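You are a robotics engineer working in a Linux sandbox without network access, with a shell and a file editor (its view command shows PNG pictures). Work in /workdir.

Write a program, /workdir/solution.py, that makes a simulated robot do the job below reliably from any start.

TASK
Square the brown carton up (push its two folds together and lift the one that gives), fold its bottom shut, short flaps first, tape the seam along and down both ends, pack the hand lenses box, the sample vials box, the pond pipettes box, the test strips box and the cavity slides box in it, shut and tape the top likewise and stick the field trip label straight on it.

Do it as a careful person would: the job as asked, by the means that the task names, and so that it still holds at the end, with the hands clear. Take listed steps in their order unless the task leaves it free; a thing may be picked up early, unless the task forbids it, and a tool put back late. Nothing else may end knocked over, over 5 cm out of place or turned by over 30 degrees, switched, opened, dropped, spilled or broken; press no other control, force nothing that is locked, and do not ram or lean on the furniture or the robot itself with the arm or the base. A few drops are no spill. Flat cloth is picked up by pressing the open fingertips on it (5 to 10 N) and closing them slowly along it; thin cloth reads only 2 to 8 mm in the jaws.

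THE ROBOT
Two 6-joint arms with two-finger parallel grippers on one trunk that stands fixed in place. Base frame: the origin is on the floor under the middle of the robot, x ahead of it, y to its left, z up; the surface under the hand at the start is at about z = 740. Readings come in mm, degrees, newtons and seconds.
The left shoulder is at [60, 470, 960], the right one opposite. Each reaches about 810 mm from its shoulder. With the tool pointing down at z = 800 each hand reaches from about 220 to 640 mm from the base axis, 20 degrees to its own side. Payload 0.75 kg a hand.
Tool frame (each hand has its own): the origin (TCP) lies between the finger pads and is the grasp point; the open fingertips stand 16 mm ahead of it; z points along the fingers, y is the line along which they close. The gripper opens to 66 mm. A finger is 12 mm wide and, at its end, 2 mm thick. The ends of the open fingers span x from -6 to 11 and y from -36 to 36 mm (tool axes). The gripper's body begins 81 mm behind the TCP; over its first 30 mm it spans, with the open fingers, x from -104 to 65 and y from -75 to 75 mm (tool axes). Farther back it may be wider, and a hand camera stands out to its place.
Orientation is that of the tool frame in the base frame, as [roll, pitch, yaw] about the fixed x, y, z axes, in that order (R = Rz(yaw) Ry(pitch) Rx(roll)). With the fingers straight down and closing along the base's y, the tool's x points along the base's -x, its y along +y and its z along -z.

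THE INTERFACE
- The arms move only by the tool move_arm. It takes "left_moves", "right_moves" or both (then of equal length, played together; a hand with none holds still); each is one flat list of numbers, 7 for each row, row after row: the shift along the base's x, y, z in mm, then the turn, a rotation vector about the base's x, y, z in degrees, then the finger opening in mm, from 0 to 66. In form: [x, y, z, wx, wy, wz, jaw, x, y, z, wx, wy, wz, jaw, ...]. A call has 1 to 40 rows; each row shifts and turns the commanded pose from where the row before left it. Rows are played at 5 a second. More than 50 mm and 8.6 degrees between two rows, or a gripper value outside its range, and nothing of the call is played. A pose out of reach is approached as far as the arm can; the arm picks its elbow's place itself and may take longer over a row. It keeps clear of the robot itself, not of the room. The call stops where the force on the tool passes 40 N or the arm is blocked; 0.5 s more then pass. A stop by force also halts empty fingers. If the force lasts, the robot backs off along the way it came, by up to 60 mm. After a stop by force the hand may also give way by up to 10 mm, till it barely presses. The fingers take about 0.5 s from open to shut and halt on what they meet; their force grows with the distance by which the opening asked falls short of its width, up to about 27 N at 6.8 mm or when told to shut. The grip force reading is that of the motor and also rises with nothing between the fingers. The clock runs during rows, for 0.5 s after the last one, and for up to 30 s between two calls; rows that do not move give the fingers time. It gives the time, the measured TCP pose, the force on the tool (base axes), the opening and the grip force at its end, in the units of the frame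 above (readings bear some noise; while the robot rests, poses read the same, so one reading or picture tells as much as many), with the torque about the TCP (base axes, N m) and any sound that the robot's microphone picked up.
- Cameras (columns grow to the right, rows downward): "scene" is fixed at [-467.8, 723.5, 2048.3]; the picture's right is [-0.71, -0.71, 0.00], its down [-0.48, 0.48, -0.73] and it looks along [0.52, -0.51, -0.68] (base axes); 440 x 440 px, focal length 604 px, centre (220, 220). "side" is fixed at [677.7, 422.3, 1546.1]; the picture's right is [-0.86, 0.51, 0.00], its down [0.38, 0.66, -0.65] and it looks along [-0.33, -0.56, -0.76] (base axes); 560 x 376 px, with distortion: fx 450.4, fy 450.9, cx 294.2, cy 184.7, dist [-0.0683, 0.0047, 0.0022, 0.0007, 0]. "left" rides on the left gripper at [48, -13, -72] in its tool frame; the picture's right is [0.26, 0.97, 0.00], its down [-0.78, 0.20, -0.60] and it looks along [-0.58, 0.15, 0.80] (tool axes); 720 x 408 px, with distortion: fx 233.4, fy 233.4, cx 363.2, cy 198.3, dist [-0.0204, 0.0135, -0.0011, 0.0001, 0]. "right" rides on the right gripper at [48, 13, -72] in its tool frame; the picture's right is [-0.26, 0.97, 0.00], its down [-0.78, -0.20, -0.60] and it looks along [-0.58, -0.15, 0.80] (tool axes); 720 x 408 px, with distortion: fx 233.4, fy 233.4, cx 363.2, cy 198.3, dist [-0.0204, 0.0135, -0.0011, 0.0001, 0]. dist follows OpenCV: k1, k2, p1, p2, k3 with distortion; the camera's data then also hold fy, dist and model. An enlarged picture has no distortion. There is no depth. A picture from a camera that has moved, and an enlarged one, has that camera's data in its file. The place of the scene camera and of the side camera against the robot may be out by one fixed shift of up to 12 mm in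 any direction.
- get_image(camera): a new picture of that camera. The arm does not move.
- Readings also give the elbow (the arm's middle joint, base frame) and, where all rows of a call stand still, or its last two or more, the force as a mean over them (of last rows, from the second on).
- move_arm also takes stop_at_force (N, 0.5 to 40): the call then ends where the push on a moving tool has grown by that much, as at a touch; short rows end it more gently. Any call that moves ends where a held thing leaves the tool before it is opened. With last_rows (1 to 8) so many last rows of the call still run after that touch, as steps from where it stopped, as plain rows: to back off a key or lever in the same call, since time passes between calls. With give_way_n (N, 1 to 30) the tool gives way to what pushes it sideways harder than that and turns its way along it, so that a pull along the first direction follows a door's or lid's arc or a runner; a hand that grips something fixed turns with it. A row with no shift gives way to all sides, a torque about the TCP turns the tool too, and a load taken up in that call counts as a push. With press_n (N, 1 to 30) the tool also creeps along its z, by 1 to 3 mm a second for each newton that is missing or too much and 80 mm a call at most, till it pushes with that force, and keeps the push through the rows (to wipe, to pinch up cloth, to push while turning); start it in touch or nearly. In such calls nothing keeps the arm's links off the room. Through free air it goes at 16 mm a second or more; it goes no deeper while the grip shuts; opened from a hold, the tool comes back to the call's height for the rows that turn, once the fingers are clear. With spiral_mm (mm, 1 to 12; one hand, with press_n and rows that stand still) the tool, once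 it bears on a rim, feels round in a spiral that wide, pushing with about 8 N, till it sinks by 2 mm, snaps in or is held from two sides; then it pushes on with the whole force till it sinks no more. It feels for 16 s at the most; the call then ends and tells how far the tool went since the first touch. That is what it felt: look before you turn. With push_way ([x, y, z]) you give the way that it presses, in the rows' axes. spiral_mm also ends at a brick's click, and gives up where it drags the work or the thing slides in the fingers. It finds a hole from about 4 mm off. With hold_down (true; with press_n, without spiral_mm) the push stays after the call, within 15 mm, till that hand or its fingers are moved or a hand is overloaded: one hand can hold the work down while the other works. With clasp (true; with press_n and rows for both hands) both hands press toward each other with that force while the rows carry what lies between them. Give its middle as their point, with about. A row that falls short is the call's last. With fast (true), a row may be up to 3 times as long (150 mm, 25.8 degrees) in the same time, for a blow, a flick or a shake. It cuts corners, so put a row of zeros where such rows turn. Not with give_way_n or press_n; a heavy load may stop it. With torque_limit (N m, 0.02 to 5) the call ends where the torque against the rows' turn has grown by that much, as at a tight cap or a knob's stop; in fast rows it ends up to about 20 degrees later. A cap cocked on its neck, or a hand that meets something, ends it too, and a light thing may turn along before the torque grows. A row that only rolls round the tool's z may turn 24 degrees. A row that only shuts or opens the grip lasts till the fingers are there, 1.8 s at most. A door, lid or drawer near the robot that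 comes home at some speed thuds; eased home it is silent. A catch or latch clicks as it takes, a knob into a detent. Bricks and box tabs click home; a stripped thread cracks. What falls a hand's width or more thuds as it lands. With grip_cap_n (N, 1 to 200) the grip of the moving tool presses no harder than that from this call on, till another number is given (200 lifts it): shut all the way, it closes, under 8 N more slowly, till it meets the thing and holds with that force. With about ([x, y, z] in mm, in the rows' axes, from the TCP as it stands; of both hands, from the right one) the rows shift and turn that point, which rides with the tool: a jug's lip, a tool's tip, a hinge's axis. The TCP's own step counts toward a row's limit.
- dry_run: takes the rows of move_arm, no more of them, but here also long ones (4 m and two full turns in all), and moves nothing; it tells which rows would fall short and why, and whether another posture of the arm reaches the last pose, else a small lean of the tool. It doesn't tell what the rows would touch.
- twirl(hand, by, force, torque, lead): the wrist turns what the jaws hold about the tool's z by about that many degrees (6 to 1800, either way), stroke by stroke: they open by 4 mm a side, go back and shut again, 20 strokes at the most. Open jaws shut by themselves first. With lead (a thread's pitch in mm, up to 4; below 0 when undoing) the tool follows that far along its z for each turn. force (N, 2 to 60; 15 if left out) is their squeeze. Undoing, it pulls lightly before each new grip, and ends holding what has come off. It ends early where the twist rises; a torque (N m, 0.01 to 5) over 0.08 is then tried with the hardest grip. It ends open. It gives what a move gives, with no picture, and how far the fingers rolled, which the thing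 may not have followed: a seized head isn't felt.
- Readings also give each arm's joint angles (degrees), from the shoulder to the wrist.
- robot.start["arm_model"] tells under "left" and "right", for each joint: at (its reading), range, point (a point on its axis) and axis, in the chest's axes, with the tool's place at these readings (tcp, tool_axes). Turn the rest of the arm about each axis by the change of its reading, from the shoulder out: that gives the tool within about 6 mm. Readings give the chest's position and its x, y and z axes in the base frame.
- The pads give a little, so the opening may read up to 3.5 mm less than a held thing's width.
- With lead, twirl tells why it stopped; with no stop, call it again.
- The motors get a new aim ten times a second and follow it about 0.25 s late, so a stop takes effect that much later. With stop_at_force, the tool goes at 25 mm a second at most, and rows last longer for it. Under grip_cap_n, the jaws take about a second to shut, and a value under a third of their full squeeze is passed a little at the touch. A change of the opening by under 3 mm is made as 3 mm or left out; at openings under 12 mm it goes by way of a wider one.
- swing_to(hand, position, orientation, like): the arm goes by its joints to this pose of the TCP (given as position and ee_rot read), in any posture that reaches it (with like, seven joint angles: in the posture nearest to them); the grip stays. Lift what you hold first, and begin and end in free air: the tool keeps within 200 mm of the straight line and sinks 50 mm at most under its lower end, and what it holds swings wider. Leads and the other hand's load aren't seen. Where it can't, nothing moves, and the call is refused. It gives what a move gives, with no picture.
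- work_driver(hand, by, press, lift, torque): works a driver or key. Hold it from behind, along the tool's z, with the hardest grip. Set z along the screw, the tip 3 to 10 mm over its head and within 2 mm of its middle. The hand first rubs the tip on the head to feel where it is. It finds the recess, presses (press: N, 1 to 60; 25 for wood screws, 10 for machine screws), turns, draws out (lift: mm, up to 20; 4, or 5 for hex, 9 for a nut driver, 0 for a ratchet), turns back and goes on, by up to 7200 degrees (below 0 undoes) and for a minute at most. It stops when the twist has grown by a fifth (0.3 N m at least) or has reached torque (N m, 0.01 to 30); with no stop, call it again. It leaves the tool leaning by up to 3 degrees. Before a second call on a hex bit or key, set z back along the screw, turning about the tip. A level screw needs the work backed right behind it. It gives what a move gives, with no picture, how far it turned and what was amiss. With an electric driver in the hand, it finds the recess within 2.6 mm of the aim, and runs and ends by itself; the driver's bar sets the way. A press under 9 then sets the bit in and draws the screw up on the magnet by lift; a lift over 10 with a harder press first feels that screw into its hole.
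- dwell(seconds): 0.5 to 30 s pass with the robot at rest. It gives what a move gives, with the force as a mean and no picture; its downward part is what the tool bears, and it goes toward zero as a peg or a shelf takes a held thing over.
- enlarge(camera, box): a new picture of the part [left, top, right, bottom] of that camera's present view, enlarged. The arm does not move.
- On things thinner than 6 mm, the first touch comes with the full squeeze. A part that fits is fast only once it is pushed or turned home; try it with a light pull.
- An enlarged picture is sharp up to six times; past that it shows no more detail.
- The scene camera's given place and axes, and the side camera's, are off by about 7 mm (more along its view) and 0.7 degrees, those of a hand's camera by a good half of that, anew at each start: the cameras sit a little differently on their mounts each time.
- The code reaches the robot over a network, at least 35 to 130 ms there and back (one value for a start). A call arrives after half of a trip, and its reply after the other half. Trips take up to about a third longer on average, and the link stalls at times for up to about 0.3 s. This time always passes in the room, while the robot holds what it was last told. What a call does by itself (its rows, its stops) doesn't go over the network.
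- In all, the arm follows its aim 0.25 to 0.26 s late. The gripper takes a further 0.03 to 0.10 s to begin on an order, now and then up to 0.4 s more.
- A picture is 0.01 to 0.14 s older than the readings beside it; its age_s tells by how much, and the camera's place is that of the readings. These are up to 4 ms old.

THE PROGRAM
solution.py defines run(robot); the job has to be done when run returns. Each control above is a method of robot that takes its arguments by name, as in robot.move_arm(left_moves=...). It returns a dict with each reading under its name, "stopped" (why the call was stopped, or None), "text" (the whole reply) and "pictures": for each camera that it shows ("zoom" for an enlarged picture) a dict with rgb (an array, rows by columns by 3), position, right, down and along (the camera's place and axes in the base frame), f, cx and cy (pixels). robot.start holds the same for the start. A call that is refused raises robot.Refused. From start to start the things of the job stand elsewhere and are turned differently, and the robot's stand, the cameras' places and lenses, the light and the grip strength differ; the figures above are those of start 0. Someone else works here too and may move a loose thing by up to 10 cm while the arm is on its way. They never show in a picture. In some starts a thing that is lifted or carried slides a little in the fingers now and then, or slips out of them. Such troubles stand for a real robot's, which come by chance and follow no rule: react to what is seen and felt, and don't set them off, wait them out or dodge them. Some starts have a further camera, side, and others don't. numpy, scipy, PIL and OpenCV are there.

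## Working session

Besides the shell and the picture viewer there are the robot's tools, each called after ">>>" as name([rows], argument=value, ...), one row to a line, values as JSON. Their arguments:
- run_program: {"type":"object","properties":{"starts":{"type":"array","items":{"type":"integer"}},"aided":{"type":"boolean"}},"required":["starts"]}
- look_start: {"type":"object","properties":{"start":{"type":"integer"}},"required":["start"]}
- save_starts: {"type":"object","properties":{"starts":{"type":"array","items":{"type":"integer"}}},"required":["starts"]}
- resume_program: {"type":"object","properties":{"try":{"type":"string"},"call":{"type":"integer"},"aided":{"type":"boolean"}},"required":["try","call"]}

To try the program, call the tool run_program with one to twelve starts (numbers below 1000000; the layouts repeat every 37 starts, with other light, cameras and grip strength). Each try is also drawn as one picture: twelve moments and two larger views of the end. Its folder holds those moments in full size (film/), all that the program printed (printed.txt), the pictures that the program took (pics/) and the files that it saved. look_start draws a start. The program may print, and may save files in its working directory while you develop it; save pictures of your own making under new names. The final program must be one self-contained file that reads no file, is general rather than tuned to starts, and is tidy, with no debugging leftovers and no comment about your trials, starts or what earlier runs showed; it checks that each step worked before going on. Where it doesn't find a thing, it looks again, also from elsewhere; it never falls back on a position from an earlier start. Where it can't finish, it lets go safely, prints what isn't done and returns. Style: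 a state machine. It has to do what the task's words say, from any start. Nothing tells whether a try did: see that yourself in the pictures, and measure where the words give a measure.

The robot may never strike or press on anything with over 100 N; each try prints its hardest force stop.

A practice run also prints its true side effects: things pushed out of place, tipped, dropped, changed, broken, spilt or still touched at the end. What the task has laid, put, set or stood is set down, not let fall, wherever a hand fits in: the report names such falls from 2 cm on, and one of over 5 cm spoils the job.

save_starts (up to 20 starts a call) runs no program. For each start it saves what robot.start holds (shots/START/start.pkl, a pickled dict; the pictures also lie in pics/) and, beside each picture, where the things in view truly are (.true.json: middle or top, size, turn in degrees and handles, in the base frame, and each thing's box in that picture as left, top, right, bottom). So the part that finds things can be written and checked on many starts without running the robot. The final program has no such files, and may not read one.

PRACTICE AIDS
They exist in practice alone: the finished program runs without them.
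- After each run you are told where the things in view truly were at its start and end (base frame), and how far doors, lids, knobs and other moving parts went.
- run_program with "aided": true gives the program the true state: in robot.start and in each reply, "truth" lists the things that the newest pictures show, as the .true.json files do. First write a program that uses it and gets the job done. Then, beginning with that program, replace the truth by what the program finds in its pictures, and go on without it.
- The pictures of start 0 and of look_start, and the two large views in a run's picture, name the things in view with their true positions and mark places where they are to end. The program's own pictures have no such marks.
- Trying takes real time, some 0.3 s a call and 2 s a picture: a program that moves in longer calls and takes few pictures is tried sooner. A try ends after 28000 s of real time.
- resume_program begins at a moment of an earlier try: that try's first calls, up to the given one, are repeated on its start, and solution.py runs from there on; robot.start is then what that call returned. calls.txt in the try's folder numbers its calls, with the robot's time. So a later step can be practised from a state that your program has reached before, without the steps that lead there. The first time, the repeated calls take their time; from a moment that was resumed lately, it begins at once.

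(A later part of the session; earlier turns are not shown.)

```bash
cd /workdir; cat src/view.py src/room.py src/model.py src/moves.py
```

```text
class View:
    """A picture and the place of its camera."""

    def __init__(self, picture, arm=None):
        self.rgb = np.ascontiguousarray(picture["rgb"])
        self.height, self.width = self.rgb.shape[:2]
        self.f, self.centre = float(picture["f"]), vec(picture["cx"], picture["cy"])
        self.dist = np.array(picture.get("dist", np.zeros(5)), float)
        axes = np.column_stack([picture["right"], picture["down"], picture["along"]])
        self.place = pose(Rotation.from_matrix(axes).as_matrix(), picture["position"])
        self.hand = arm.hand if arm else None
        if arm:
            self.read_joints, self.jaw = arm.read_joints.copy(), arm.width
            self.on_tool = inverse(arm.read) @ self.place
            self.correct(arm.offsets, arm.mount)

    def correct(self, offsets, mount):
        self.tool = forward(self.hand, self.read_joints + offsets)[0]
        self.place = self.tool @ self.on_tool @ mount

    @property
    def eye(self):
        return self.place[:3, 3]

    def project(self, points):
        """Pixels of these points; those behind the camera land far outside the picture."""
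        c = (np.asarray(points, float) - self.eye) @ self.place[:3, :3]
        n = c[..., :2] / np.maximum(c[..., 2:], 1.0)
        u, v = n[..., 0], n[..., 1]
        r = np.minimum(u * u + v * v, 6.0)
        k1, k2, p1, p2 = self.dist[:4]
        g = 1 + k1 * r + k2 * r * r
        n = np.stack([u * g + 2 * p1 * u * v + p2 * (r + 2 * u * u), v * g + p1 * (r + 2 * v * v) + 2 * p2 * u * v], -1)
        return np.where(c[..., 2:] > 1.0, n * self.f + self.centre - PIXEL_MIDDLE, -1e4)

    def local_rays(self, pixels):
        n = (np.asarray(pixels, float).reshape(-1, 2) + PIXEL_MIDDLE - self.centre) / self.f
        n = cv2.undistortPoints(n[:, None], np.eye(3), self.dist)[:, 0]
        rays = np.column_stack([n, np.ones(len(n))])
        return rays / np.linalg.norm(rays, axis=1, keepdims=True)

    def rays(self, pixels):
        return self.local_rays(pixels) @ self.place[:3, :3].T

    def at_height(self, pixels, z):
        rays = self.rays(pixels)
        return self.eye + rays * ((z - self.eye[2]) / rays[:, 2])[:, None]

    def sees(self, pixels, border=1):
        u, v = pixels[..., 0], pixels[..., 1]
        return (u >= border) & (v >= border) & (u <= self.width - 1 - border) & (v <= self.height - 1 - border)


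PIXEL_MIDDLE = 0.5


def sample(image, pixels):
    """Bilinear values of an image at an array of pixels."""
    flat = np.asarray(pixels, np.float32).reshape(-1, 2)
    padded = np.zeros((-(-len(flat) // 1024) * 1024 or 1024, 2), np.float32)
    padded[:len(flat)] = flat
    grid = padded.reshape(-1, 1024, 2)
    values = cv2.remap(image, grid[..., 0], grid[..., 1], cv2.INTER_LINEAR, borderMode=cv2.BORDER_REPLICATE)
    return values.reshape(-1, *image.shape[2:])[:len(flat)].reshape(*np.shape(pixels)[:-1], *image.shape[2:])


def match_views(views):
    """Rays of the same spots in pairs of hand pictures: the two views' numbers and the two rays."""
    sift = cv2.SIFT_create(1500, contrastThreshold=0.015)
    spots = []
    for view in views:
        own = [v.rgb.mean(2) for v in views if v.hand == view.hand]
        fingers = (np.percentile(own, 85, axis=0) < 125).astype(np.uint8)
        free = 255 * (1 - cv2.dilate(fingers, np.ones((15, 15), np.uint8)))
        points, looks = sift.detectAndCompute(cv2.cvtColor(view.rgb, cv2.COLOR_RGB2GRAY), free)
        if len(points) < 12:
            spots.append(None)
            continue
        spots.append((view.local_rays([p.pt for p in points]), np.sqrt(looks / looks.sum(1, keepdims=True))))
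    pairs = []
    for i, j in itertools.combinations(range(len(views)), 2):
        if spots[i] is None or spots[j] is None:
            continue
        likeness = spots[i][1] @ spots[j][1].T
        rows, best = np.arange(len(likeness)), likeness.argmax(1)
        second, first = np.partition(likeness, -2, axis=1)[:, -2:].T
        keep = (1 - first < 0.64 * (1 - second)) & (likeness.argmax(0)[best] == rows)
        a, b = spots[i][0][keep], spots[j][0][best[keep]]
        across = np.cross(a @ views[i].place[:3, :3].T, b @ views[j].place[:3, :3].T)
        keep = np.abs(across @ unit(views[i].eye - views[j].eye)) < 0.2
        a, b = a[keep], b[keep]
        if len(a) < 12:
            continue
        _, keep = cv2.findEssentialMat(a[:, :2] / a[:, 2:], b[:, :2] / b[:, 2:], np.eye(3), cv2.RANSAC, 0.999, 1 / 233)
        if keep is not None and keep.sum() >= 12:
            keep = np.flatnonzero(keep)[:120]
            pairs.append((np.full(len(keep), i), np.full(len(keep), j), a[keep], b[keep]))
    if not pairs:
        raise Trouble("the hand cameras show nothing to calibrate on")
    return [np.concatenate(part) for part in zip(*pairs)]


def calibrate(rig, views):
    """Finds each arm's joint offsets and camera mount, as those that make its pictures agree."""
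    first, second, rays_a, rays_b = match_views(views)
    spread = np.tile([2, 0.6, 0.6, 3, 3, 3, 0.3, 0.3, 0.3, 3, 3, 3], 2)

    def adopt(p):
        for arm, values in zip(rig.arms.values(), p.reshape(2, 12)):
            arm.offsets, arm.mount = values[:6].copy(), pose(from_rotvec(values[6:9]), values[9:])
        for view in views:
            view.correct(rig.arms[view.hand].offsets, rig.arms[view.hand].mount)

    def misses(p):
        adopt(p)
        places = np.array([view.place for view in views])
        a = np.einsum("nij,nj->ni", places[first, :3, :3], rays_a)
        b = np.einsum("nij,nj->ni", places[second, :3, :3], rays_b)
        base = places[first, :3, 3] - places[second, :3, 3]
        ca, cb = np.cross(base, a), np.cross(base, b)
        return views[0].f * (ca * b).sum(1) / np.sqrt((ca * ca).sum(1) + (cb * cb).sum(1))

    p = np.zeros(24)
    for scale in (20, 10, 10, 5, 3, 2, 1, 1, 0.6, 0.6, 0.5):
        r = misses(p)
        weight = (1 + (r / scale) ** 2) ** -0.75 / max(scale, 1.5)
        J = np.column_stack([(misses(p + d) - r) / 1e-3 * weight for d in np.eye(24) * 1e-3])
        p -= np.linalg.solve(J.T @ J + np.diag(spread ** -2.0), J.T @ (r * weight) + p / spread ** 2)
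    return np.abs(misses(p))


def block(T, low, high):
    """An obstacle: the box between two corners in the frame T."""
    low, high = np.asarray(low, float), np.asarray(high, float)
    return inverse(T @ pose(None, (low + high) / 2)), (high - low) / 2


def skin(low, high, spacing=30.0):
    """Points on the faces of a box."""
    axes = [np.linspace(a, b, int(np.ceil((b - a) / spacing)) + 1) for a, b in zip(low, high)]
    points = np.array(list(itertools.product(*axes)))
    return points[(np.isclose(points, low) | np.isclose(points, high)).any(1)]


def clearance(points, blocks):
    """The least distance from the points to the obstacles; below zero inside one."""
    into, half = map(np.array, zip(*blocks))
    d = np.abs(into[:, :3, :3] @ points.T + into[:, :3, 3:]) - half[..., None]
    return (np.sqrt((np.maximum(d, 0) ** 2).sum(1)) + np.minimum(d.max(1), 0)).min()


HAND_PARTS = [((-35, -70, -105), (35, 70, -72)), ((35, -30, -85), (65, 30, -58)),
              ((-110, -25, -135), (-55, 25, -92)), ((-35, -35, -230), (35, 35, -105))]
HAND_SKIN = np.vstack([skin(*part, spacing=24.0) for part in HAND_PARTS])
FIXTURES = [block(np.eye(4), (-500, -1200, 0), (1200, 1200, TABLE)),
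            block(np.eye(4), (-300, -700, 0), (170, 700, 830))]


def hand_skin(jaw):
    """Points on a hand, in its tool frame."""
    depth = np.array([0.0, 12.0, 25.0, 45.0, 70.0])
    fingers = [(x, side * y, TIP - d) for d in depth for side in (-1, 1)
               for x in (-0.38 * d, 10 + 0.3 * d) for y in (jaw / 2, jaw / 2 + 1 + min(0.44 * d, 27))]
    return np.vstack([fingers, HAND_SKIN])


def forearm(hand, q):
    _, elbow, wrist = forward(hand, q)
    return pose(frame(wrist - elbow, x=np.cross(Z, wrist - SHOULDER[hand])), elbow)


FOREARM_PART = (-28, -28, -30), (28, 28, FOREARM)
FOREARM_SKIN = skin(*FOREARM_PART, spacing=60.0)


def arm_skin(hand, q, on_tool):
    return np.vstack([apply(forward(hand, q)[0], on_tool), apply(forearm(hand, q), FOREARM_SKIN)])


def arm_blocks(hand, q, jaw):
    T = forward(hand, q)[0]
    fingers = (-20, -jaw / 2 - 20, -72), (28, jaw / 2 + 20, TIP)
    return [block(T, *part) for part in HAND_PARTS + [fingers]] + [block(forearm(hand, q), *FOREARM_PART)]


def find_way(hand, start, end, on_tool, blocks):
    """Postures to pass through from one to another so that the arm keeps clear of the obstacles."""
    def spare(q):
        return clearance(arm_skin(hand, q, on_tool), blocks)

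    def raised(q, by):
        return np.clip(q - vec(0, by, 0, 0, 0, 0), JOINT_LOW + 20, JOINT_HIGH)

    def worst(way):
        least = np.inf
        for a, b in zip(way, way[1:]):
            count = 2 + int(np.abs((b - a) * (1, 1, 0.8, 0.5, 0.5, 0.25)).max() / 4)
            least = min(least, *map(spare, np.linspace(a, b, count)[1:]))
        return least

    needed = min(20.0, spare(start) - 2, spare(end) - 2)
    ways = [[start, end]]
    for by in (10, 22, 36):
        ways += [[start, raised((start + end) / 2, by), end], [start, raised(start, by), raised(end, by), end]]
    ways += [[start, raised(start, by), raised(PARKED[hand], by), raised(end, by), end] for by in (0, 15, 30)]
    scores = []
    for way in ways:
        scores.append(worst(way))
        if scores[-1] >= needed:
            return way[1:]
    if max(scores) < min(needed, 5.0):
        raise Trouble(f"the {hand} hand has no free way")
    return ways[int(np.argmax(scores))][1:]


PARKED = {"left": vec(15, -30, 115, 0, 80, 0), "right": vec(-5, -30, 115, 0, 80, 0)}


WALL, FLAP, CARD = 91.0, 70.0, 4.0
LONG, SHORT = 210.0, 140.0
BOXES = {"hand lenses": vec(86, 52, 32), "sample vials": vec(80, 54, 34), "pond pipettes": vec(104, 38, 28),
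         "test strips": vec(78, 40, 26), "cavity slides": vec(82, 32, 22)}
PACKING = {"hand lenses": [(-44, 6, 0)], "sample vials": [(34, 11, 0), (-12, 11, 0), (-12, 2, 0)],
           "pond pipettes": [(60, 6, -7)], "test strips": [(56, 34, 0)], "cavity slides": [(-12, 36, 0)]}
GUN_PARTS = [((-153, -30, -14), (-15, -6, 14)), ((-16, -50, -29), (93, 63, 29)), ((90, -63, -29), (154, -10, 29))]
GUN_SKIN = np.vstack([skin(*part) for part in GUN_PARTS])
GUN_GRIP, GUN_ROLLER, GUN_NOSE = vec(-78, -18, 0), vec(142, -51, 1), vec(154, 0, -29)
GUN_MASS_AT, GUN_WEIGHT, ROLLER_RADIUS = vec(15, -5, 0), 6.0, 12.0
FINGERTIP = vec(5, 0, 16.5)
PINCH = vec(5, 0, 12)
MAT = TABLE + 1.0
SIDES = ("front", "right", "back", "left")


class Carton:
    """The carton: u runs along its front wall, v toward its top flaps, w toward its back wall."""

    ROLL = {"lying": 0.0, "bottom up": -90.0, "upright": 90.0}

    def __init__(self, stance, x, y, yaw, opening=90.0, bottom=(0, 0, 0, 0), top=(0, 0, 0, 0)):
        self.stance, self.x, self.y, self.yaw, self.opening = stance, x, y, yaw, opening
        self.flaps = {"bottom": np.array(bottom, float), "top": np.array(top, float)}

    def but(self, **changes):
        return Carton(**{**dict(stance=self.stance, x=self.x, y=self.y, yaw=self.yaw, opening=self.opening),
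                         **self.flaps, **changes})

    @property
    def pose(self):
        """The frame in the middle of the four walls."""
        height = {"lying": CARD + SHORT / 2 * np.sin(np.radians(self.opening)),
                  "bottom up": WALL / 2 + FLAP + 2, "upright": WALL / 2 + 2}[self.stance]
        return pose(rot(Z, self.yaw) @ rot(X, self.ROLL[self.stance]), (self.x, self.y, MAT + height))

    @property
    def rim(self):
        """The level frame between the hinges of the upper long flaps: x along the seam, y away from the robot."""
        return pose(rot(Z, self.yaw), self.pose[:3, 3] + Z * WALL / 2)

    @property
    def foot(self):
        """The level frame under the middle of the front wall of the lying carton."""
        return pose(rot(Z, self.yaw), vec(self.x, self.y, MAT)) @ pose(None, -X * self.slant[0] / 2)

    @property
    def slant(self):
        return rot(Y, -self.opening) @ X * SHORT

    def panels(self):
        """Each wall and flap by name, as a frame and two corners of a box in it."""
        corner, C, panels = -(X * LONG + self.slant) / 2, self.pose, {}
        for k, (side, edge) in enumerate(zip(SIDES, (X * LONG, self.slant, -X * LONG, -self.slant))):
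            along, half = unit(edge), np.linalg.norm(edge) / 2
            W = C @ pose(np.column_stack([along, Y, np.cross(along, Y)]), corner + edge / 2)
            reach = WALL / 2 - CARD * (k % 2)
            panels[side] = W, (-half, -reach, -CARD), (half, reach, 0)
            for end, sign in (("bottom", -1), ("top", 1)):
                hinge = W @ pose(rot(X, sign * self.flaps[end][k]), (0, sign * reach, -CARD / 2))
                panels[side, end] = (hinge, (3 - half, min(0, sign * FLAP), -CARD / 2),
                                     (half - 3, max(0, sign * FLAP), CARD / 2))
            corner = corner + edge
        return panels

    def corners(self):
        return np.vstack([apply(T, list(itertools.product(*zip(low, high)))) for T, low, high in self.panels().values()])

    def blocks(self):
        """The carton as obstacles: the walls with all between them, and each flap."""
        half = vec(LONG + abs(self.slant[0]), WALL, self.slant[2]) / 2 + (CARD, 0, CARD)
        flaps = [block(T, np.subtract(low, 2), np.add(high, 2)) for name, (T, low, high) in self.panels().items() if name not in SIDES]
        return [block(self.pose, -half, half)] + flaps


BOX_GRIP_N, FULL_GRIP_N = 12, 200


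def site(stance, edge):
    """Where both arms can work on the carton, on a table whose near edge is at x = edge."""
    x = max(322.0, edge + 90)
    return dict(stance=stance, yaw=-90.0, x=x + 25 * (stance == "lying"),
                y={"lying": -195.0, "bottom up": -162 - 0.2 * (x - 322), "upright": -158.0}[stance])


def pushing(hand, T, force, point=FINGERTIP):
    """The command with which the hand stands at T and exerts this force at a point of its tool frame."""
    return loaded(hand, T, (np.asarray(force, float), apply(T, point)))


def on_flat_carton(F, z=0.0, force=0.0):
    """The open right fingertips, upright on the middle of the flat carton whose foot frame is F."""
    return pushing("right", F @ placed(frame(-Z, x=-Y), FINGERTIP, (82, 0, 2 * CARD + 2 + z)), -force * Z)


def chisel(hand, F, u, z, force=(0, 0, 0)):
    """A fingertip set against a fold of the lying carton, whose foot frame is F."""
    axes, tip = (aimed(0, 55, -90), FINGERTIP) if hand == "left" else (aimed(180, 55, 90), FINGERTIP - Y * OPEN / 2)
    return pushing(hand, F @ placed(axes, tip, (u, -25, z)), F[:3, :3] @ force, tip)


def raised_fold(F, angle, push=0.0, bend=0.0, off=0.0):
    """The right fingertip in the fold that gives, at this angle of the end wall, pushing toward the other fold."""
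    out, onward = rot(Y, -angle) @ X, rot(Y, -angle) @ Z
    u, _, z = vec(LONG / 2, 0, CARD) + out * (SHORT + off)
    toward = -unit(X * LONG + out * SHORT) if not bend else -out
    return chisel("right", F, u, z, toward * push + onward * bend)


def clasp(hand, C, grip, dip=0.0, force=0.0, off=0.0):
    """Both fingertips on an end wall of the carton, whose middle frame is C; grip is their place and roll."""
    v, w, roll = grip
    inward = -SIDE[hand] * X
    axes = rot(Z, SIDE[hand] * dip) @ frame(inward, x=Y * roll)
    T = C @ placed(axes, FINGERTIP, vec(0, v, w) - inward * (LONG / 2 + CARD + off))
    return pushing(hand, T, C[:3, :3] @ inward * force)


def on_flap_top(B, angle, radius=50.0):
    """The right jaws round the free edge of the upper left short flap; B is the rim frame."""
    return B @ pose(rot(Y, angle), (-LONG / 2 - 2, 0, -CARD)) @ placed(frame(-Z, x=-Y), FINGERTIP, (0, 0, radius))


def on_left_flap(B, angle, off=0.0, force=0.0):
    """The left fingertips on the outer face of the upper left short flap."""
    flap = rot(Y, angle)
    at = vec(-LONG / 2 - 2, 0, -CARD) + flap @ vec(-2 - off, 0, 46)
    axes = aimed(0, np.interp(angle, [-50, 0, 90], [15, 25, 42]))
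    return pushing("left", B @ placed(axes, FINGERTIP, at), B[:3, :3] @ flap @ X * force)


def wedge(B, u, z, force=(0, 0, 0)):
    """The open right fingers, upright between the short flaps, with the right tip at this place."""
    tip = FINGERTIP - Y * OPEN / 2
    return pushing("right", B @ placed(rot(X, -10) @ frame(-Z, x=-Y), tip, (u, 19, z)), B[:3, :3] @ force, tip)


def on_right_flap(B, angle, off=0.0, force=0.0):
    """The right tip of the wedge on the upper right short flap: on its free edge while that leans outward."""
    flap = rot(Y, -angle)
    point = vec(2 + off, 0, FLAP if angle < 0 else FLAP - 18)
    u, _, z = vec(LONG / 2 + 2, 0, -CARD - 18 * (angle < 0)) + flap @ point
    return wedge(B, u, z, rot(Y, -max(angle, 0)) @ X * -force)


def on_near_flap(B, angle, off=0.0, force=0.0):
    """The edge of the left fingers on the outer face of the near long flap."""
    flap, edge = rot(X, -angle), FINGERTIP + 5 * X
    at = vec(0, -SHORT / 2 - 2, 0) + flap @ vec(-50, -2 - off, 58)
    return pushing("left", B @ placed(frame(heading(0, 45), x=Y), edge, at), B[:3, :3] @ flap @ Y * force, edge)


def on_far_flap(B, angle, u=84.0, radius=52.0):
    """The right jaws round the side edge of the far long flap."""
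    return B @ pose(rot(X, angle), (0, SHORT / 2 + 2, 0)) @ placed(aimed(180, 15, 180), FINGERTIP, (u, 0, radius))


def holding_down(B, w, z=0.0, force=(0, 0, 0)):
    """The shut left fingers, lying flat on the shut flaps: across the seam, or beside it."""
    u, yaw, dip = (-2, 70, 22.5) if w > 0 else (-25, 28, 20)
    T = B @ placed(aimed(yaw, dip, 90), FINGERTIP, (u, w, CARD / 2 + 25 - dip + z))
    return pushing("left", T, B[:3, :3] @ force, vec(5, 0, -25))


def gun_in_hand(swing, pitch=0.0):
    """The gun's pose in the tool frame: with a swing of -90 as it is picked up, with none along the fingers."""
    return pose(rot(Y, 90 + swing), PINCH) @ placed(frame(-Z, x=-X) @ rot(Z, pitch), GUN_GRIP + (0, 0, -12), (0, 0, 0))


def swing_of(hold):
    return np.degrees(np.arctan2(hold[0, 0], hold[2, 0]))


def gun_on_seam(B, u, z, rake):
    """The gun with its roller's middle at this place in the plane of the seam and its handle `rake` above level."""
    return B @ placed(frame(Y, x=rot(Y, -rake) @ -X), GUN_ROLLER, (u, 0, z))


def carrying_gun(G, hold, force=(0, 0, 0)):
    """The command that has the gun at G while its roller exerts this force; the gun gives a little in the jaws."""
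    roller, middle, pivot = apply(G, [GUN_ROLLER, GUN_MASS_AT, GUN_GRIP])
    torque = G[:3, 2] @ (np.cross(roller - pivot, -np.asarray(force)) + np.cross(middle - pivot, -GUN_WEIGHT * Z)) / 1000
    pitch = np.sign(torque) * np.interp(abs(torque), [0, 0.55, 0.85, 2.0], [0, 2.0, 5.8, 6.5])
    T = G @ pose(None, GUN_GRIP) @ pose(rot(Z, -pitch)) @ pose(None, -GUN_GRIP) @ inverse(hold)
    return loaded("right", T, (GUN_WEIGHT * Z, middle), (np.asarray(force, float), roller))


def lifting_gun(G, angle):
    """The upright right hand on the handle of the gun that lies at G, raised about its nose by this angle."""
    T = G @ inverse(gun_in_hand(-90))
    pinch = apply(inverse(G) @ T, PINCH)
    return placed(T[:3, :3], PINCH, apply(G @ pose(rot(Y, angle), GUN_NOSE), pinch - GUN_NOSE))


def in_flap(B, side, angle, force=0.0, lift=0.0):
    """A fingertip on the inner face of an upper flap that leans outward by this angle; the hand and its command."""
    hand, out, hinge, axes = {"left": ("left", -X, (-LONG / 2, 0, -CARD), aimed(10, 65)),
                              "right": ("right", X, (LONG / 2, 0, -CARD), aimed(170, 65)),
                              "near": ("left", -Y, (-25, -SHORT / 2, 0), aimed(35, 58)),
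                              "far": ("right", Y, (-25, SHORT / 2, 0), aimed(200, 70))}[side]
    flap = rot(np.cross(Z, out), angle)
    return pushing(hand, B @ placed(axes, FINGERTIP, hinge + flap @ Z * 48 + Z * lift), B[:3, :3] @ flap @ out * force)


def box_grips(size, upright=False):
    """Ways to take a box, the plainest first: the tool in the box's frame before and after the jaws have squared it."""
    def tool(twist, tip, lean, turn):
        axes = rot(Z, twist) @ rot(Y, lean) @ rot(X, tip) @ frame(-Z, x=X) @ rot(Z, turn)
        return placed(axes, FINGERTIP, (0, 0, size[2] / 2 - 14))

    ways = itertools.product((0, -12, 12, -24, 24), (0, -7, 7, -14, 14), (0, -15, 15, -30, 30, -42, 42), (0, 180))
    for twist, tip, lean, turn in sorted(ways, key=lambda w: abs(w[0]) / 6 + abs(w[1]) / 4 + abs(w[2]) / 15):
        if upright and (tip or lean) or size[1] / np.cos(np.radians(twist)) + abs(twist) / 5 > 59:
            continue
        yield tool(twist, tip, lean, turn), tool(0, 0, lean, turn)


def packed(B, name):
    """The places through which a box goes down into the carton whose rim frame is B."""
    _, width, height = BOXES[name]
    return [B @ pose(rot(Y, lean) @ rot(Z, 90), (u, 0, floor - WALL + (height + width * abs(np.sin(np.radians(lean)))) / 2))
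            for u, floor, lean in PACKING[name]]
```

```bash
cd /workdir; cat src/job.py
```

```text
class Job:
    """The states of the job; each returns the name of the next one."""

    def __init__(self, rig, eyes):
        self.rig, self.eyes = rig, eyes
        self.carton, self.boxes, self.gun, self.label = None, {}, None, None
        self.load = {hand: np.zeros((0, 3)) for hand in HANDS}
        self.in_hand, self.edge = None, 214.0

    # Moving about

    def things(self, *left_out):
        """The loose and fixed things of the room as obstacles."""
        blocks = FIXTURES + [block(T, -BOXES[name] / 2, BOXES[name] / 2)
                             for name, T in self.boxes.items() if name not in left_out]
        if self.carton and "carton" not in left_out:
            blocks += self.carton.blocks()
        if self.gun is not None and "gun" not in left_out:
            blocks += [block(self.gun, *part) for part in GUN_PARTS]
        if self.label is not None:
            blocks.append(block(self.label, (-62, -50, -80), (62, 96, 2)))
        return blocks

    def go(self, hand, joints, jaw=None, without=()):
        arm, other = self.rig.arms[hand], self.rig.arms["left" if hand == "right" else "right"]
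        blocks = self.things(*without) + arm_blocks(other.hand, other.joints, other.width)
        on_tool = np.vstack([hand_skin(max(arm.width, jaw or 0)), self.load[hand]])
        why = self.rig.sweep(hand, find_way(hand, arm.goal_joints, joints, on_tool, blocks), jaw)
        if why:
            raise Trouble(f"the {hand} arm was held up on its way ({why})")

    def begin(self, hand, poses, jaw=None, without=()):
        """Brings a hand through free air to the first of these poses, in a posture that serves for all of them."""
        joints, spare = best_posture(hand, poses)
        if spare < -2:
            raise Trouble(f"the {hand} arm cannot reach {poses[0][:3, 3].round()}")
        self.go(hand, joints, jaw, without)

    def park(self, *hands):
        for hand in hands:
            self.go(hand, PARKED[hand])

    # The flat carton

    def survey(self):
        self.eyes.calibrate()
        self.park(*HANDS)
        self.carton, self.boxes, self.gun, self.label = self.eyes.everything()
        return "clear_site"

    def clear_site(self):
        self.clear(self.work_zone(150))
        self.park("left")
        return "drag_carton"

    def drag_carton(self):
        """Slides the flat carton to where both hands can get at its folds."""
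        rig, goal = self.rig, self.carton.but(**site("lying", self.edge))
        for _ in range(4):
            distance, turn = gap(self.carton.pose, goal.pose)
            if distance < 18 and turn < 5:
                return "open_carton"
            F, G = self.carton.foot, goal.foot
            way = [on_flat_carton(blend(F, G, t), force=8) for t in np.linspace(0, 1, 6)]
            self.begin("right", [on_flat_carton(F, 70)] + way, OPEN)
            rig.move(right=[on_flat_carton(F, 10), way[0]], step=12, hold=1)
            rig.move(right=way[1:], step=10, turn=3, hold=1)
            rig.move(right=[on_flat_carton(G), on_flat_carton(G, 90)])
            self.carton = self.eyes.carton(goal)
        raise Trouble("the flat carton does not follow the hand")

    def open_carton(self):
        rig, F = self.rig, self.carton.foot
        left_end, right_end = -LONG / 2, LONG / 2 + SHORT
        arc = [raised_fold(F, a) for a in (0, 45, 90, 135)]
        self.begin("left", [chisel("left", F, left_end - 14, z) for z in (45, 0)], SHUT)
        self.begin("right", [chisel("right", F, right_end + 14, 45)] + arc, OPEN)
        rig.move(left=chisel("left", F, left_end - 14, 8), right=chisel("right", F, right_end + 14, 8), step=15)
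        rig.move(left=chisel("left", F, left_end - 14, 0, -6 * Z), right=chisel("right", F, right_end + 14, 0, -6 * Z),
                 step=4, hold=1)
        tips = {"left": FINGERTIP, "right": FINGERTIP - Y * OPEN / 2}
        level = {hand: apply(rig.arms[hand].pose, tips[hand])[2] - MAT for hand in HANDS}
        log("level", level)
        FL, FR = shifted(F, Z * (level["left"] + DEV.get("zl", 1.5))), shifted(F, Z * (level["right"] + DEV.get("zr", 4.5)))

        def span():
            return np.linalg.norm(np.subtract(*[apply(rig.arms[hand].pose, tips[hand]) for hand in HANDS]))

        rig.move(left=[chisel("left", FL, left_end - 12, 3), chisel("left", FL, left_end - 6, 0)],
                 right=[raised_fold(FR, 1, off=12), raised_fold(FR, 0, off=6)], step=4, hold=1)
        rig.settle(*HANDS, within=0.6)
        rig.move(left=chisel("left", FL, left_end + 1, 0, X * 6), right=raised_fold(FR, 0, 6, off=-1), step=3, hold=1)
        flat = span()
        rig.move(right=raised_fold(FR, 8, 8, off=-1), step=5)
        log("span", flat, span())
        rig.move(left=chisel("left", FL, left_end, 0, X * 20), right=raised_fold(FR, 12, 20), step=4, hold=1)
        log("span", span())
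        rig.move(right=[raised_fold(FR, a, 20) for a in (20, 28)], step=8, hold=1)
        log("span", span())
        peek(self)
        if not 5 < flat - span() < 20:
            raise Trouble("the fold did not give")
        rig.move(left=[chisel("left", FL, left_end, 0, X * 12)] * 4,
                 right=[raised_fold(FR, a, 14) for a in (40, 55, 70, 84)], step=12)
        rig.move(right=raised_fold(FR, 86, 18, 5), step=6)
        peek(self)
        rig.move(left=[chisel("left", FL, left_end - 20, 5), chisel("left", FL, left_end - 120, 130)])
        rig.move(right=[raised_fold(FR, a, push, 6) for a, push in ((95, 18), (105, 16), (120, 12), (134, 10))], step=12)
        peek(self)
        rig.move(right=[raised_fold(FR, a, off=off) for a, off in ((125, 0), (110, 0), (95, 0), (85, 8), (75, 70))], step=16)
        self.carton = self.eyes.carton(self.carton.but(opening=85, **dict(zip("xy", F[:2, 3]))))
        return "stand_bottom_up"

    def carry_carton(self, end, grip, dips, turn):
        """Clasps the carton by its end walls, turns it about its length and sets it down as `end`."""
        rig, A, B = self.rig, self.carton.pose, end.pose
        back = B @ pose(rot(X, -turn))
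        way = [(A, dips[0]), (shifted(A, 12 * Z), dips[0])]
        for t in np.linspace(0, 1, 2 + abs(turn) // 22):
            C = blend(A, back, t) @ pose(rot(X, turn * t))
            lowest = apply(C @ inverse(A), self.carton.corners())[:, 2].min()
            way.append((shifted(C, Z * (MAT + (48 if turn else 14) - lowest)), dips[0] + (dips[1] - dips[0]) * t))
        way.append((shifted(B, 14 * Z), dips[1]))

        def both(*stops, **how):
            return {hand: [clasp(hand, C, grip, dip, **how) for C, dip in stops] for hand in HANDS}

        for hand in HANDS:
            self.begin(hand, [clasp(hand, shifted(A, 25 * Z), grip, dips[0], off=50)] + both(*way)[hand], OPEN - 10 - abs(grip[1]) * 0.4)
        rig.move(**both(way[0], off=12), hold=1)
        rig.move(**both(way[0], force=12), step=4, hold=1)
        rig.move(**both(*way[1:], force=12), step=16)
        peek(self)
        rig.move(**both((shifted(B, Z), dips[1]), force=12), step=4, hold=1)
        rig.move(**both((shifted(B, Z), dips[1]), off=10), step=5)
        rig.move(**both((shifted(B, 25 * Z), dips[1]), off=55))
        self.carton = self.eyes.carton(end)

    def stand_bottom_up(self):
        self.carry_carton(self.carton.but(opening=90, **site("bottom up", self.edge)), (0, 40, -1), (0, -12), -90)
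        return "brace_carton"

    def brace_carton(self):
        """Creases one short flap inward, where it keeps the walls square."""
        rig, B = self.rig, self.carton.rim
        self.begin("right", [on_flap_top(B, 0, 120)] + [on_flap_top(B, a) for a in (0, 55)], OPEN)
        rig.move(right=on_flap_top(B, 0), step=16, hold=1)
        rig.grip("right", SHUT)
        goal = self.carton.but(**site("bottom up", self.edge)).rim @ pose(None, -X * LONG / 2) @ pose(rot(Z, -6)) @ pose(None, X * LONG / 2)
        rig.move(right=[on_flap_top(blend(B, goal, a / 55), a) for a in (10, 20, 30, 40, 48, 55, 55)], step=12, hold=1)
        B = goal
        peek(self)
        rig.move(right=[on_flap_top(B, a) for a in (45, 35, 26)], step=12, hold=1)
        rig.grip("right", 24)
        rig.move(right=on_flap_top(B, 26, 120))
        self.carton = self.eyes.carton(self.carton.but(bottom=(0, 0, 0, 26)))
        return "fold_short_flaps"

    def turn_upright(self):
        self.park(*HANDS)
        self.clear(self.work_zone())
        self.carton = self.eyes.carton(self.carton)
        self.carry_carton(self.carton.but(**site("upright", self.edge)), (14, 0, -1), (-12, 12), 180)
        return "splay_flaps"

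    def splay_flaps(self):
        """Bends the top flaps outward, two at a time, so that the hand fits between them."""
        rig = self.rig
        for sides, farthest in ((("left", "right"), (56, 70)), (("near", "far"), (80, 92))):
            B = self.carton.rim

            def both(angles, lift=0.0, force=0.0):
                return {hand: [in_flap(B, side, min(a, most), force * (a > 0), lift) for a in angles]
                        for hand, side, most in zip(HANDS, sides, farthest)}

            arc = np.linspace(-28, max(farthest), 11)
            for hand in HANDS:
                self.begin(hand, both([-28], 60)[hand] + both(arc)[hand], SHUT)
            rig.move(**both(arc, force=3), step=12, hold=2)
            peek(self)
            rig.move(**both([60, 45, 30]), step=15)
            rig.move(**both([20], 70))
            rest = -0.6 * (np.array(farthest) - 12)
            self.carton.flaps["top"][[3, 1] if "left" in sides else [2, 0]] = rest
            self.carton = self.eyes.carton(self.carton)
        return "pack_boxes"

    # The boxes

    def work_zone(self, beyond=63):
        x = site("upright", self.edge)["x"]
        return block(np.eye(4), (x - 90, -300, TABLE - 20), (x + beyond, 135, TABLE + 60))

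    def plan_carry(self, hand, name, T, places, packing=False):
        """A grip that serves on the box at T and at one of the places, or None."""
        others, fingers = self.things(name), hand_skin(OPEN)

        def free(tool, room):
            return (best_posture(hand, [shifted(tool, 60 * Z), tool])[1] > 3
                    and all(clearance(apply(shifted(tool, z * Z), fingers), others) > room for z in (0, 20, 40, 60)))

        for grab, held in box_grips(BOXES[name], packing):
            if free(T @ grab, 3):
                for place in places:
                    if (place @ held)[0, 0] < 0 if packing else free(place @ held, 6):
                        return grab, held, place
        return None

    def take_box(self, hand, name, grab, held):
        rig, size = self.rig, BOXES[name]
        pick = self.boxes[name] @ grab
        self.begin(hand, [shifted(pick, 60 * Z), pick], OPEN)
        self.boxes[name] = self.eyes.box(name, self.boxes[name], hand)
        pick = self.boxes[name] @ grab
        rig.move(**{hand: shifted(pick, 22 * Z)}, step=20)
        rig.settle(hand, tries=1, within=2.0)
        rig.move(**{hand: pick}, step=10, hold=1)
        width = rig.grip(hand, SHUT, rows=6, grip_cap_n=BOX_GRIP_N)
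        if abs(width - size[1]) > 5:
            raise Trouble(f"the {name} box is not in the jaws")
        rig.move(**{hand: [shifted(pick, 12 * Z), shifted(self.boxes.pop(name) @ held, 60 * Z)]}, step=15)
        self.load[hand] = apply(inverse(held), skin(-size / 2, size / 2))

    def set_box(self, hand, name, way, over):
        """Takes the held box through the tool poses of `way` and lets go of it at the last."""
        rig, put = self.rig, way[-1]
        self.begin(hand, [shifted(way[0], over * Z)] + way)
        rig.move(**{hand: shifted(way[0], 40 * Z)}, step=20, hold=1)
        rig.settle(hand, tries=1, within=1.5)
        rig.move(**{hand: way + [shifted(put, -2 * Z)]}, step=8, hold=1)
        log("   put", name, rig.arms[hand].pose[:3, 3] - put[:3, 3])
        rig.grip(hand, min(BOXES[name][1] + 8, OPEN), grip_cap_n=FULL_GRIP_N)
        rig.move(**{hand: [shifted(put, 25 * Z), shifted(put, over * Z)]}, step=20)
        self.load[hand] = np.zeros((0, 3))

    def shift_box(self, name, places):
        for hand, other in (HANDS, HANDS[::-1]):
            plan = self.plan_carry(hand, name, self.boxes[name], places)
            if plan:
                grab, held, place = plan
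                if hand == "right":
                    self.park(other)
                self.take_box(hand, name, grab, held)
                self.set_box(hand, name, [place @ held], 60.0)
                self.boxes[name] = place
                return
        raise Trouble(f"no hand can take the {name} box")

    def clear(self, zone, but=None):
        """Moves the boxes that lie in a zone to free places on the left."""
        for name in [name for name in self.boxes if name != but]:
            size = BOXES[name]
            if clearance(apply(self.boxes[name], skin(-size / 2, size / 2)), [zone]) < 0:
                spots = [vec(x, y, TABLE + size[2] / 2) for y in range(190, 431, 40) for x in np.arange(self.edge + 65, 541, 40)]
                places = [pose(rot(Z, bearing("left", at)), at) for at in spots]
                points, others = skin(-size / 2 + (0, 0, size[2]), size / 2), self.things(name)[1:]
                self.shift_box(name, [T for T in places if clearance(apply(T, points), others) > 35])

    def pack_boxes(self):
        name = next((name for name in BOXES if name in self.boxes), None)
        if name is None:
            self.park(*HANDS)
            return "fold_short_flaps"
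        way = packed(self.carton.rim, name)
        places = [way[0], way[0] @ pose(rot(Z, 180))]
        if not self.plan_carry("right", name, self.boxes[name], places, packing=True):
            relay = vec(max(self.edge + 42, 270), 70, TABLE + BOXES[name][2] / 2)
            self.clear(block(pose(None, relay), (-58, -70, -30), (58, 70, 30)), but=name)
            spots = [pose(rot(Z, yaw), relay + (x, y, 0)) for x, y in ((0, 0), (0, -8), (0, 10), (-10, 0)) for yaw in (85, 110, 60)]
            spots = [T for T in spots if self.plan_carry("right", name, T, places, packing=True)]
            self.shift_box(name, [T @ pose(rot(Z, turn)) for T in spots for turn in (0, 180)])
        plan = self.plan_carry("right", name, self.boxes[name], places, packing=True)
        if not plan:
            raise Trouble(f"the right hand cannot take the {name} box")
        grab, held, place = plan
        self.park("left")
        self.take_box("right", name, grab, held)
        self.set_box("right", name, [T @ inverse(way[0]) @ place @ held for T in way], 125.0)
        self.carton = self.eyes.carton(self.carton)
        return "pack_boxes"

    # Shutting the upper end

    @property
    def end(self):
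        return "top" if self.carton.stance == "upright" else "bottom"

    def fold_short_flaps(self):
        rig, B = self.rig, self.carton.rim
        left, right = self.carton.flaps[self.end][[3, 1]]
        shares = np.linspace(0, 1, 10)
        lefts = [on_left_flap(B, a, force=np.interp(a - left, [0, 20], [0, 5])) for a in left + shares * (93 - left)]
        rights = [on_right_flap(B, a, force=np.interp(a - right, [0, 20], [0, 4.5])) for a in right + shares * (93 - right)]
        above = shifted(on_right_flap(B, right, 14), 50 * Z)
        self.begin("left", [on_left_flap(B, left, 45)] + lefts, 30.0)
        self.begin("right", [above] + rights + [wedge(B, OPEN / 2, -26)], OPEN)
        rig.move(left=on_left_flap(B, left, 6), right=on_right_flap(B, right, 6), step=15, hold=1)
        rig.settle(*HANDS)

        rig.move(left=lefts[:5], right=rights[:5], step=9, hold=1)
        peek(self)
        rig.move(left=lefts[5:], right=rights[5:], step=9, hold=1)
        peek(self)
        rig.move(right=[wedge(B, 42, -8, -5 * Z), wedge(B, OPEN / 2, -16, -5 * Z), wedge(B, OPEN / 2, -26, -6 * Z)], step=5, hold=1)
        log("tip", apply(inverse(B) @ rig.right.pose, FINGERTIP))
        peek(self)
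        rig.move(left=[on_left_flap(B, 85, 10), shifted(on_left_flap(B, 60, 50), 40 * Z)], step=15)
        self.carton = self.eyes.carton(self.carton.but(**{self.end: self.carton.flaps[self.end] * (1, 0, 1, 0) + (0, 90, 0, 90)}))
        return "fold_long_flaps"

    def long_flaps(self):
        """The angles of the near and the far long flap at the upper end."""
        return self.carton.flaps[self.end][[2, 0] if self.end == "top" else [0, 2]]

    def fold_long_flaps(self):
        rig, B = self.rig, self.carton.rim
        near, far = self.long_flaps()
        self.begin("left", [shifted(on_near_flap(B, near, 25), 60 * Z)] + [on_near_flap(B, a) for a in (near, 45, 90)], SHUT)
        rig.move(left=on_near_flap(B, near, 10))
        rig.move(left=[on_near_flap(B, a, force=4.5) for a in np.linspace(near, 90, 8)], step=10, hold=1)
        peek(self)
        rig.move(right=wedge(B, OPEN / 2, -18), jaw={"right": 15}, step=3)
        rig.move(right=wedge(B, OPEN / 2, 100))
        self.begin("right", [on_far_flap(B, far, 150, 65)] + [on_far_flap(B, a) for a in (far, 30, 78)], 50.0)
        rig.move(right=[on_far_flap(B, far, 125), on_far_flap(B, far)], step=20, hold=1)
        rig.grip("right", SHUT)
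        rig.move(right=[on_far_flap(B, a) for a in np.linspace(far, 78, 8)[1:]], step=10, hold=1)
        peek(self)
        rig.move(left=shifted(rig.left.pose, 60 * Z))
        self.carton = self.carton.but(**{self.end: (60, 88, 60, 88)})
        self.begin("left", [holding_down(B, 12, z) for z in (60, 0)])
        rig.move(left=holding_down(B, 12, 12, -4 * Z), step=10)
        rig.grip("right", 10)
        rig.move(right=on_far_flap(B, 78, 150), step=10)
        rig.move(left=holding_down(B, 12, 0, -12 * Z), right=shifted(on_far_flap(B, 78, 170), 90 * Z), step=20, hold=1)
        self.carton = self.eyes.carton(self.carton.but(**{self.end: (90, 90, 90, 90)}))
        return "fetch_gun"

    # The tape

    def fetch_gun(self):
        rig, G = self.rig, self.gun
        low = lifting_gun(G, 0)
        self.begin("right", [shifted(low, 110 * Z), low, lifting_gun(G, 60)], 45.0)
        rig.move(right=[shifted(low, 40 * Z), shifted(low, 2 * Z)], step=20, hold=1)
        if abs(rig.grip("right", SHUT) - 21.6) > 3:
            raise Trouble("the gun's handle is not in the jaws")
        high = shifted(lifting_gun(G, 60), 110 * Z)
        rig.move(right=[lifting_gun(G, a) for a in (10, 20, 30, 40, 50, 60)] + [high], step=20)
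        self.gun_home, self.gun = G, None
        pinch = apply(high, PINCH) - 60 * G[:3, 0]

        def tilted(angle):
            return placed(rot(G[:3, 1], -angle) @ high[:3, :3], PINCH, pinch)

        for tilt in (32, 38, 44, 50):
            rig.move(right=tilted(tilt), turn=3, hold=3)
            self.in_hand = self.eyes.gun_in_hand()
            if swing_of(self.in_hand) > 11:
                break
        rig.move(right=tilted(swing_of(self.in_hand)), turn=3)
        self.load["right"] = apply(self.in_hand, GUN_SKIN)
        return "tape_seam"

    def tape_seam(self):
        rig, B = self.rig, self.carton.rim
        end, top = LONG / 2 + CARD + ROLLER_RADIUS, CARD / 2 + ROLLER_RADIUS

        def gun(u, z, rake, push=0.0, way=0.0):
            """The roller at (u, z), pushing toward the right turned down by `way` degrees."""
            return carrying_gun(gun_on_seam(B, u, z, rake), self.in_hand, B[:3, :3] @ rot(Y, way) @ X * push)

        def roll(*stops, step=8):
            rig.move(right=[gun(*stop) for stop in stops], step=step, turn=4, hold=1)
            log(stops[-1], end=""); self.eyes.gun_in_hand(B)

        P = DEV.get("push", 3.7)

        aside = 25 * B[:3, 1]
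        rig.move(right=[shifted(gun(190, 55, 62), aside), shifted(gun(0, 70, 55), aside), shifted(gun(-90, 60, 55), aside),
                        gun(-end - 25, 25, 64), gun(-end - 22, -20, 78)], step=24, turn=4, hold=1)
        self.in_hand = self.eyes.gun_in_hand(B)
        roll((-end - 8, -46, 83), step=10)
        rig.move(left=holding_down(B, 12, 0, vec(-2, 0, -19)))
        roll((-end, -46, 83, 6), step=3)
        roll((-end, -22, 81, 6), (-end, -4, 78, 6))
        low = np.clip(-4 - apply(inverse(B) @ rig.right.pose @ self.in_hand, GUN_ROLLER)[2], -3, 8)
        log("low", low)
        roll((-118, 5 + low, 77, 5, 15), (-113, 9 + low, 77, 4, 30), (-108, 13 + low, 76, P, 40), (-102, top + low, 76, P, 55),
             (-92, top + low / 2, 75, 5, 70), (-86, top, 75, 6, 85), step=4)
        peek(self)
        rig.move(left=[holding_down(B, 12, 0, -3 * Z), holding_down(B, 12, 20), holding_down(B, -48, 25), holding_down(B, -48, 0, -12 * Z)], step=12, hold=1)
        roll((-40, top, 58, 6, 90), (30, top, 36, 6, 90), (90, top, 14, 6, 90), step=12)
        roll((104, top, 12, 3.5, 90), (118, 9, 12, 2.5, 90), (126, 0, 12), (126, -10, 12), step=4)
        B = shifted(B, -6 * B[:3, 1])
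        roll((end, -13, 12, 4.5, 180), step=4)
        roll((end, -25, 16, 4.5, 180), (end, -50, 25, 4.5, 180))
        roll((end, -52, 45, 4.5, 180), (end, -54, 54, 4.5, 180), (end + 2, -54, 62, 4.5, 180))
        roll((end + 30, -50, 60), (end + 60, 20, 70), step=15)
        rig.move(left=[holding_down(B, -48, 0, -3 * Z), holding_down(B, -48, 60)])
        peek(self, 330)
        return "put_gun_back"

    def put_gun_back(self):
        rig, G = self.rig, self.gun_home

        def lowering(angle, lift=0.0):
            T = lifting_gun(G, angle)
            tilt = rot(G[:3, 1], -angle * 0.5)
            return placed(tilt @ T[:3, :3], PINCH, apply(T, PINCH) + Z * lift)

        self.begin("right", [lowering(62, 70), lowering(62), lowering(0)])
        self.eyes.gun_in_hand()
        rig.move(right=[lowering(a, 4) for a in (62, 50, 40, 30, 20, 10, 0)], step=16, hold=1)
        rig.grip("right", 45)
        rig.move(right=lowering(0, 110))
        self.gun, self.load["right"] = G, np.zeros((0, 3))

        return "turn_upright" if self.end == "bottom" else "stick_label"

    def run(self, state="survey"):
        while state:
            mark(self, state)
            state = getattr(self, state)()
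```

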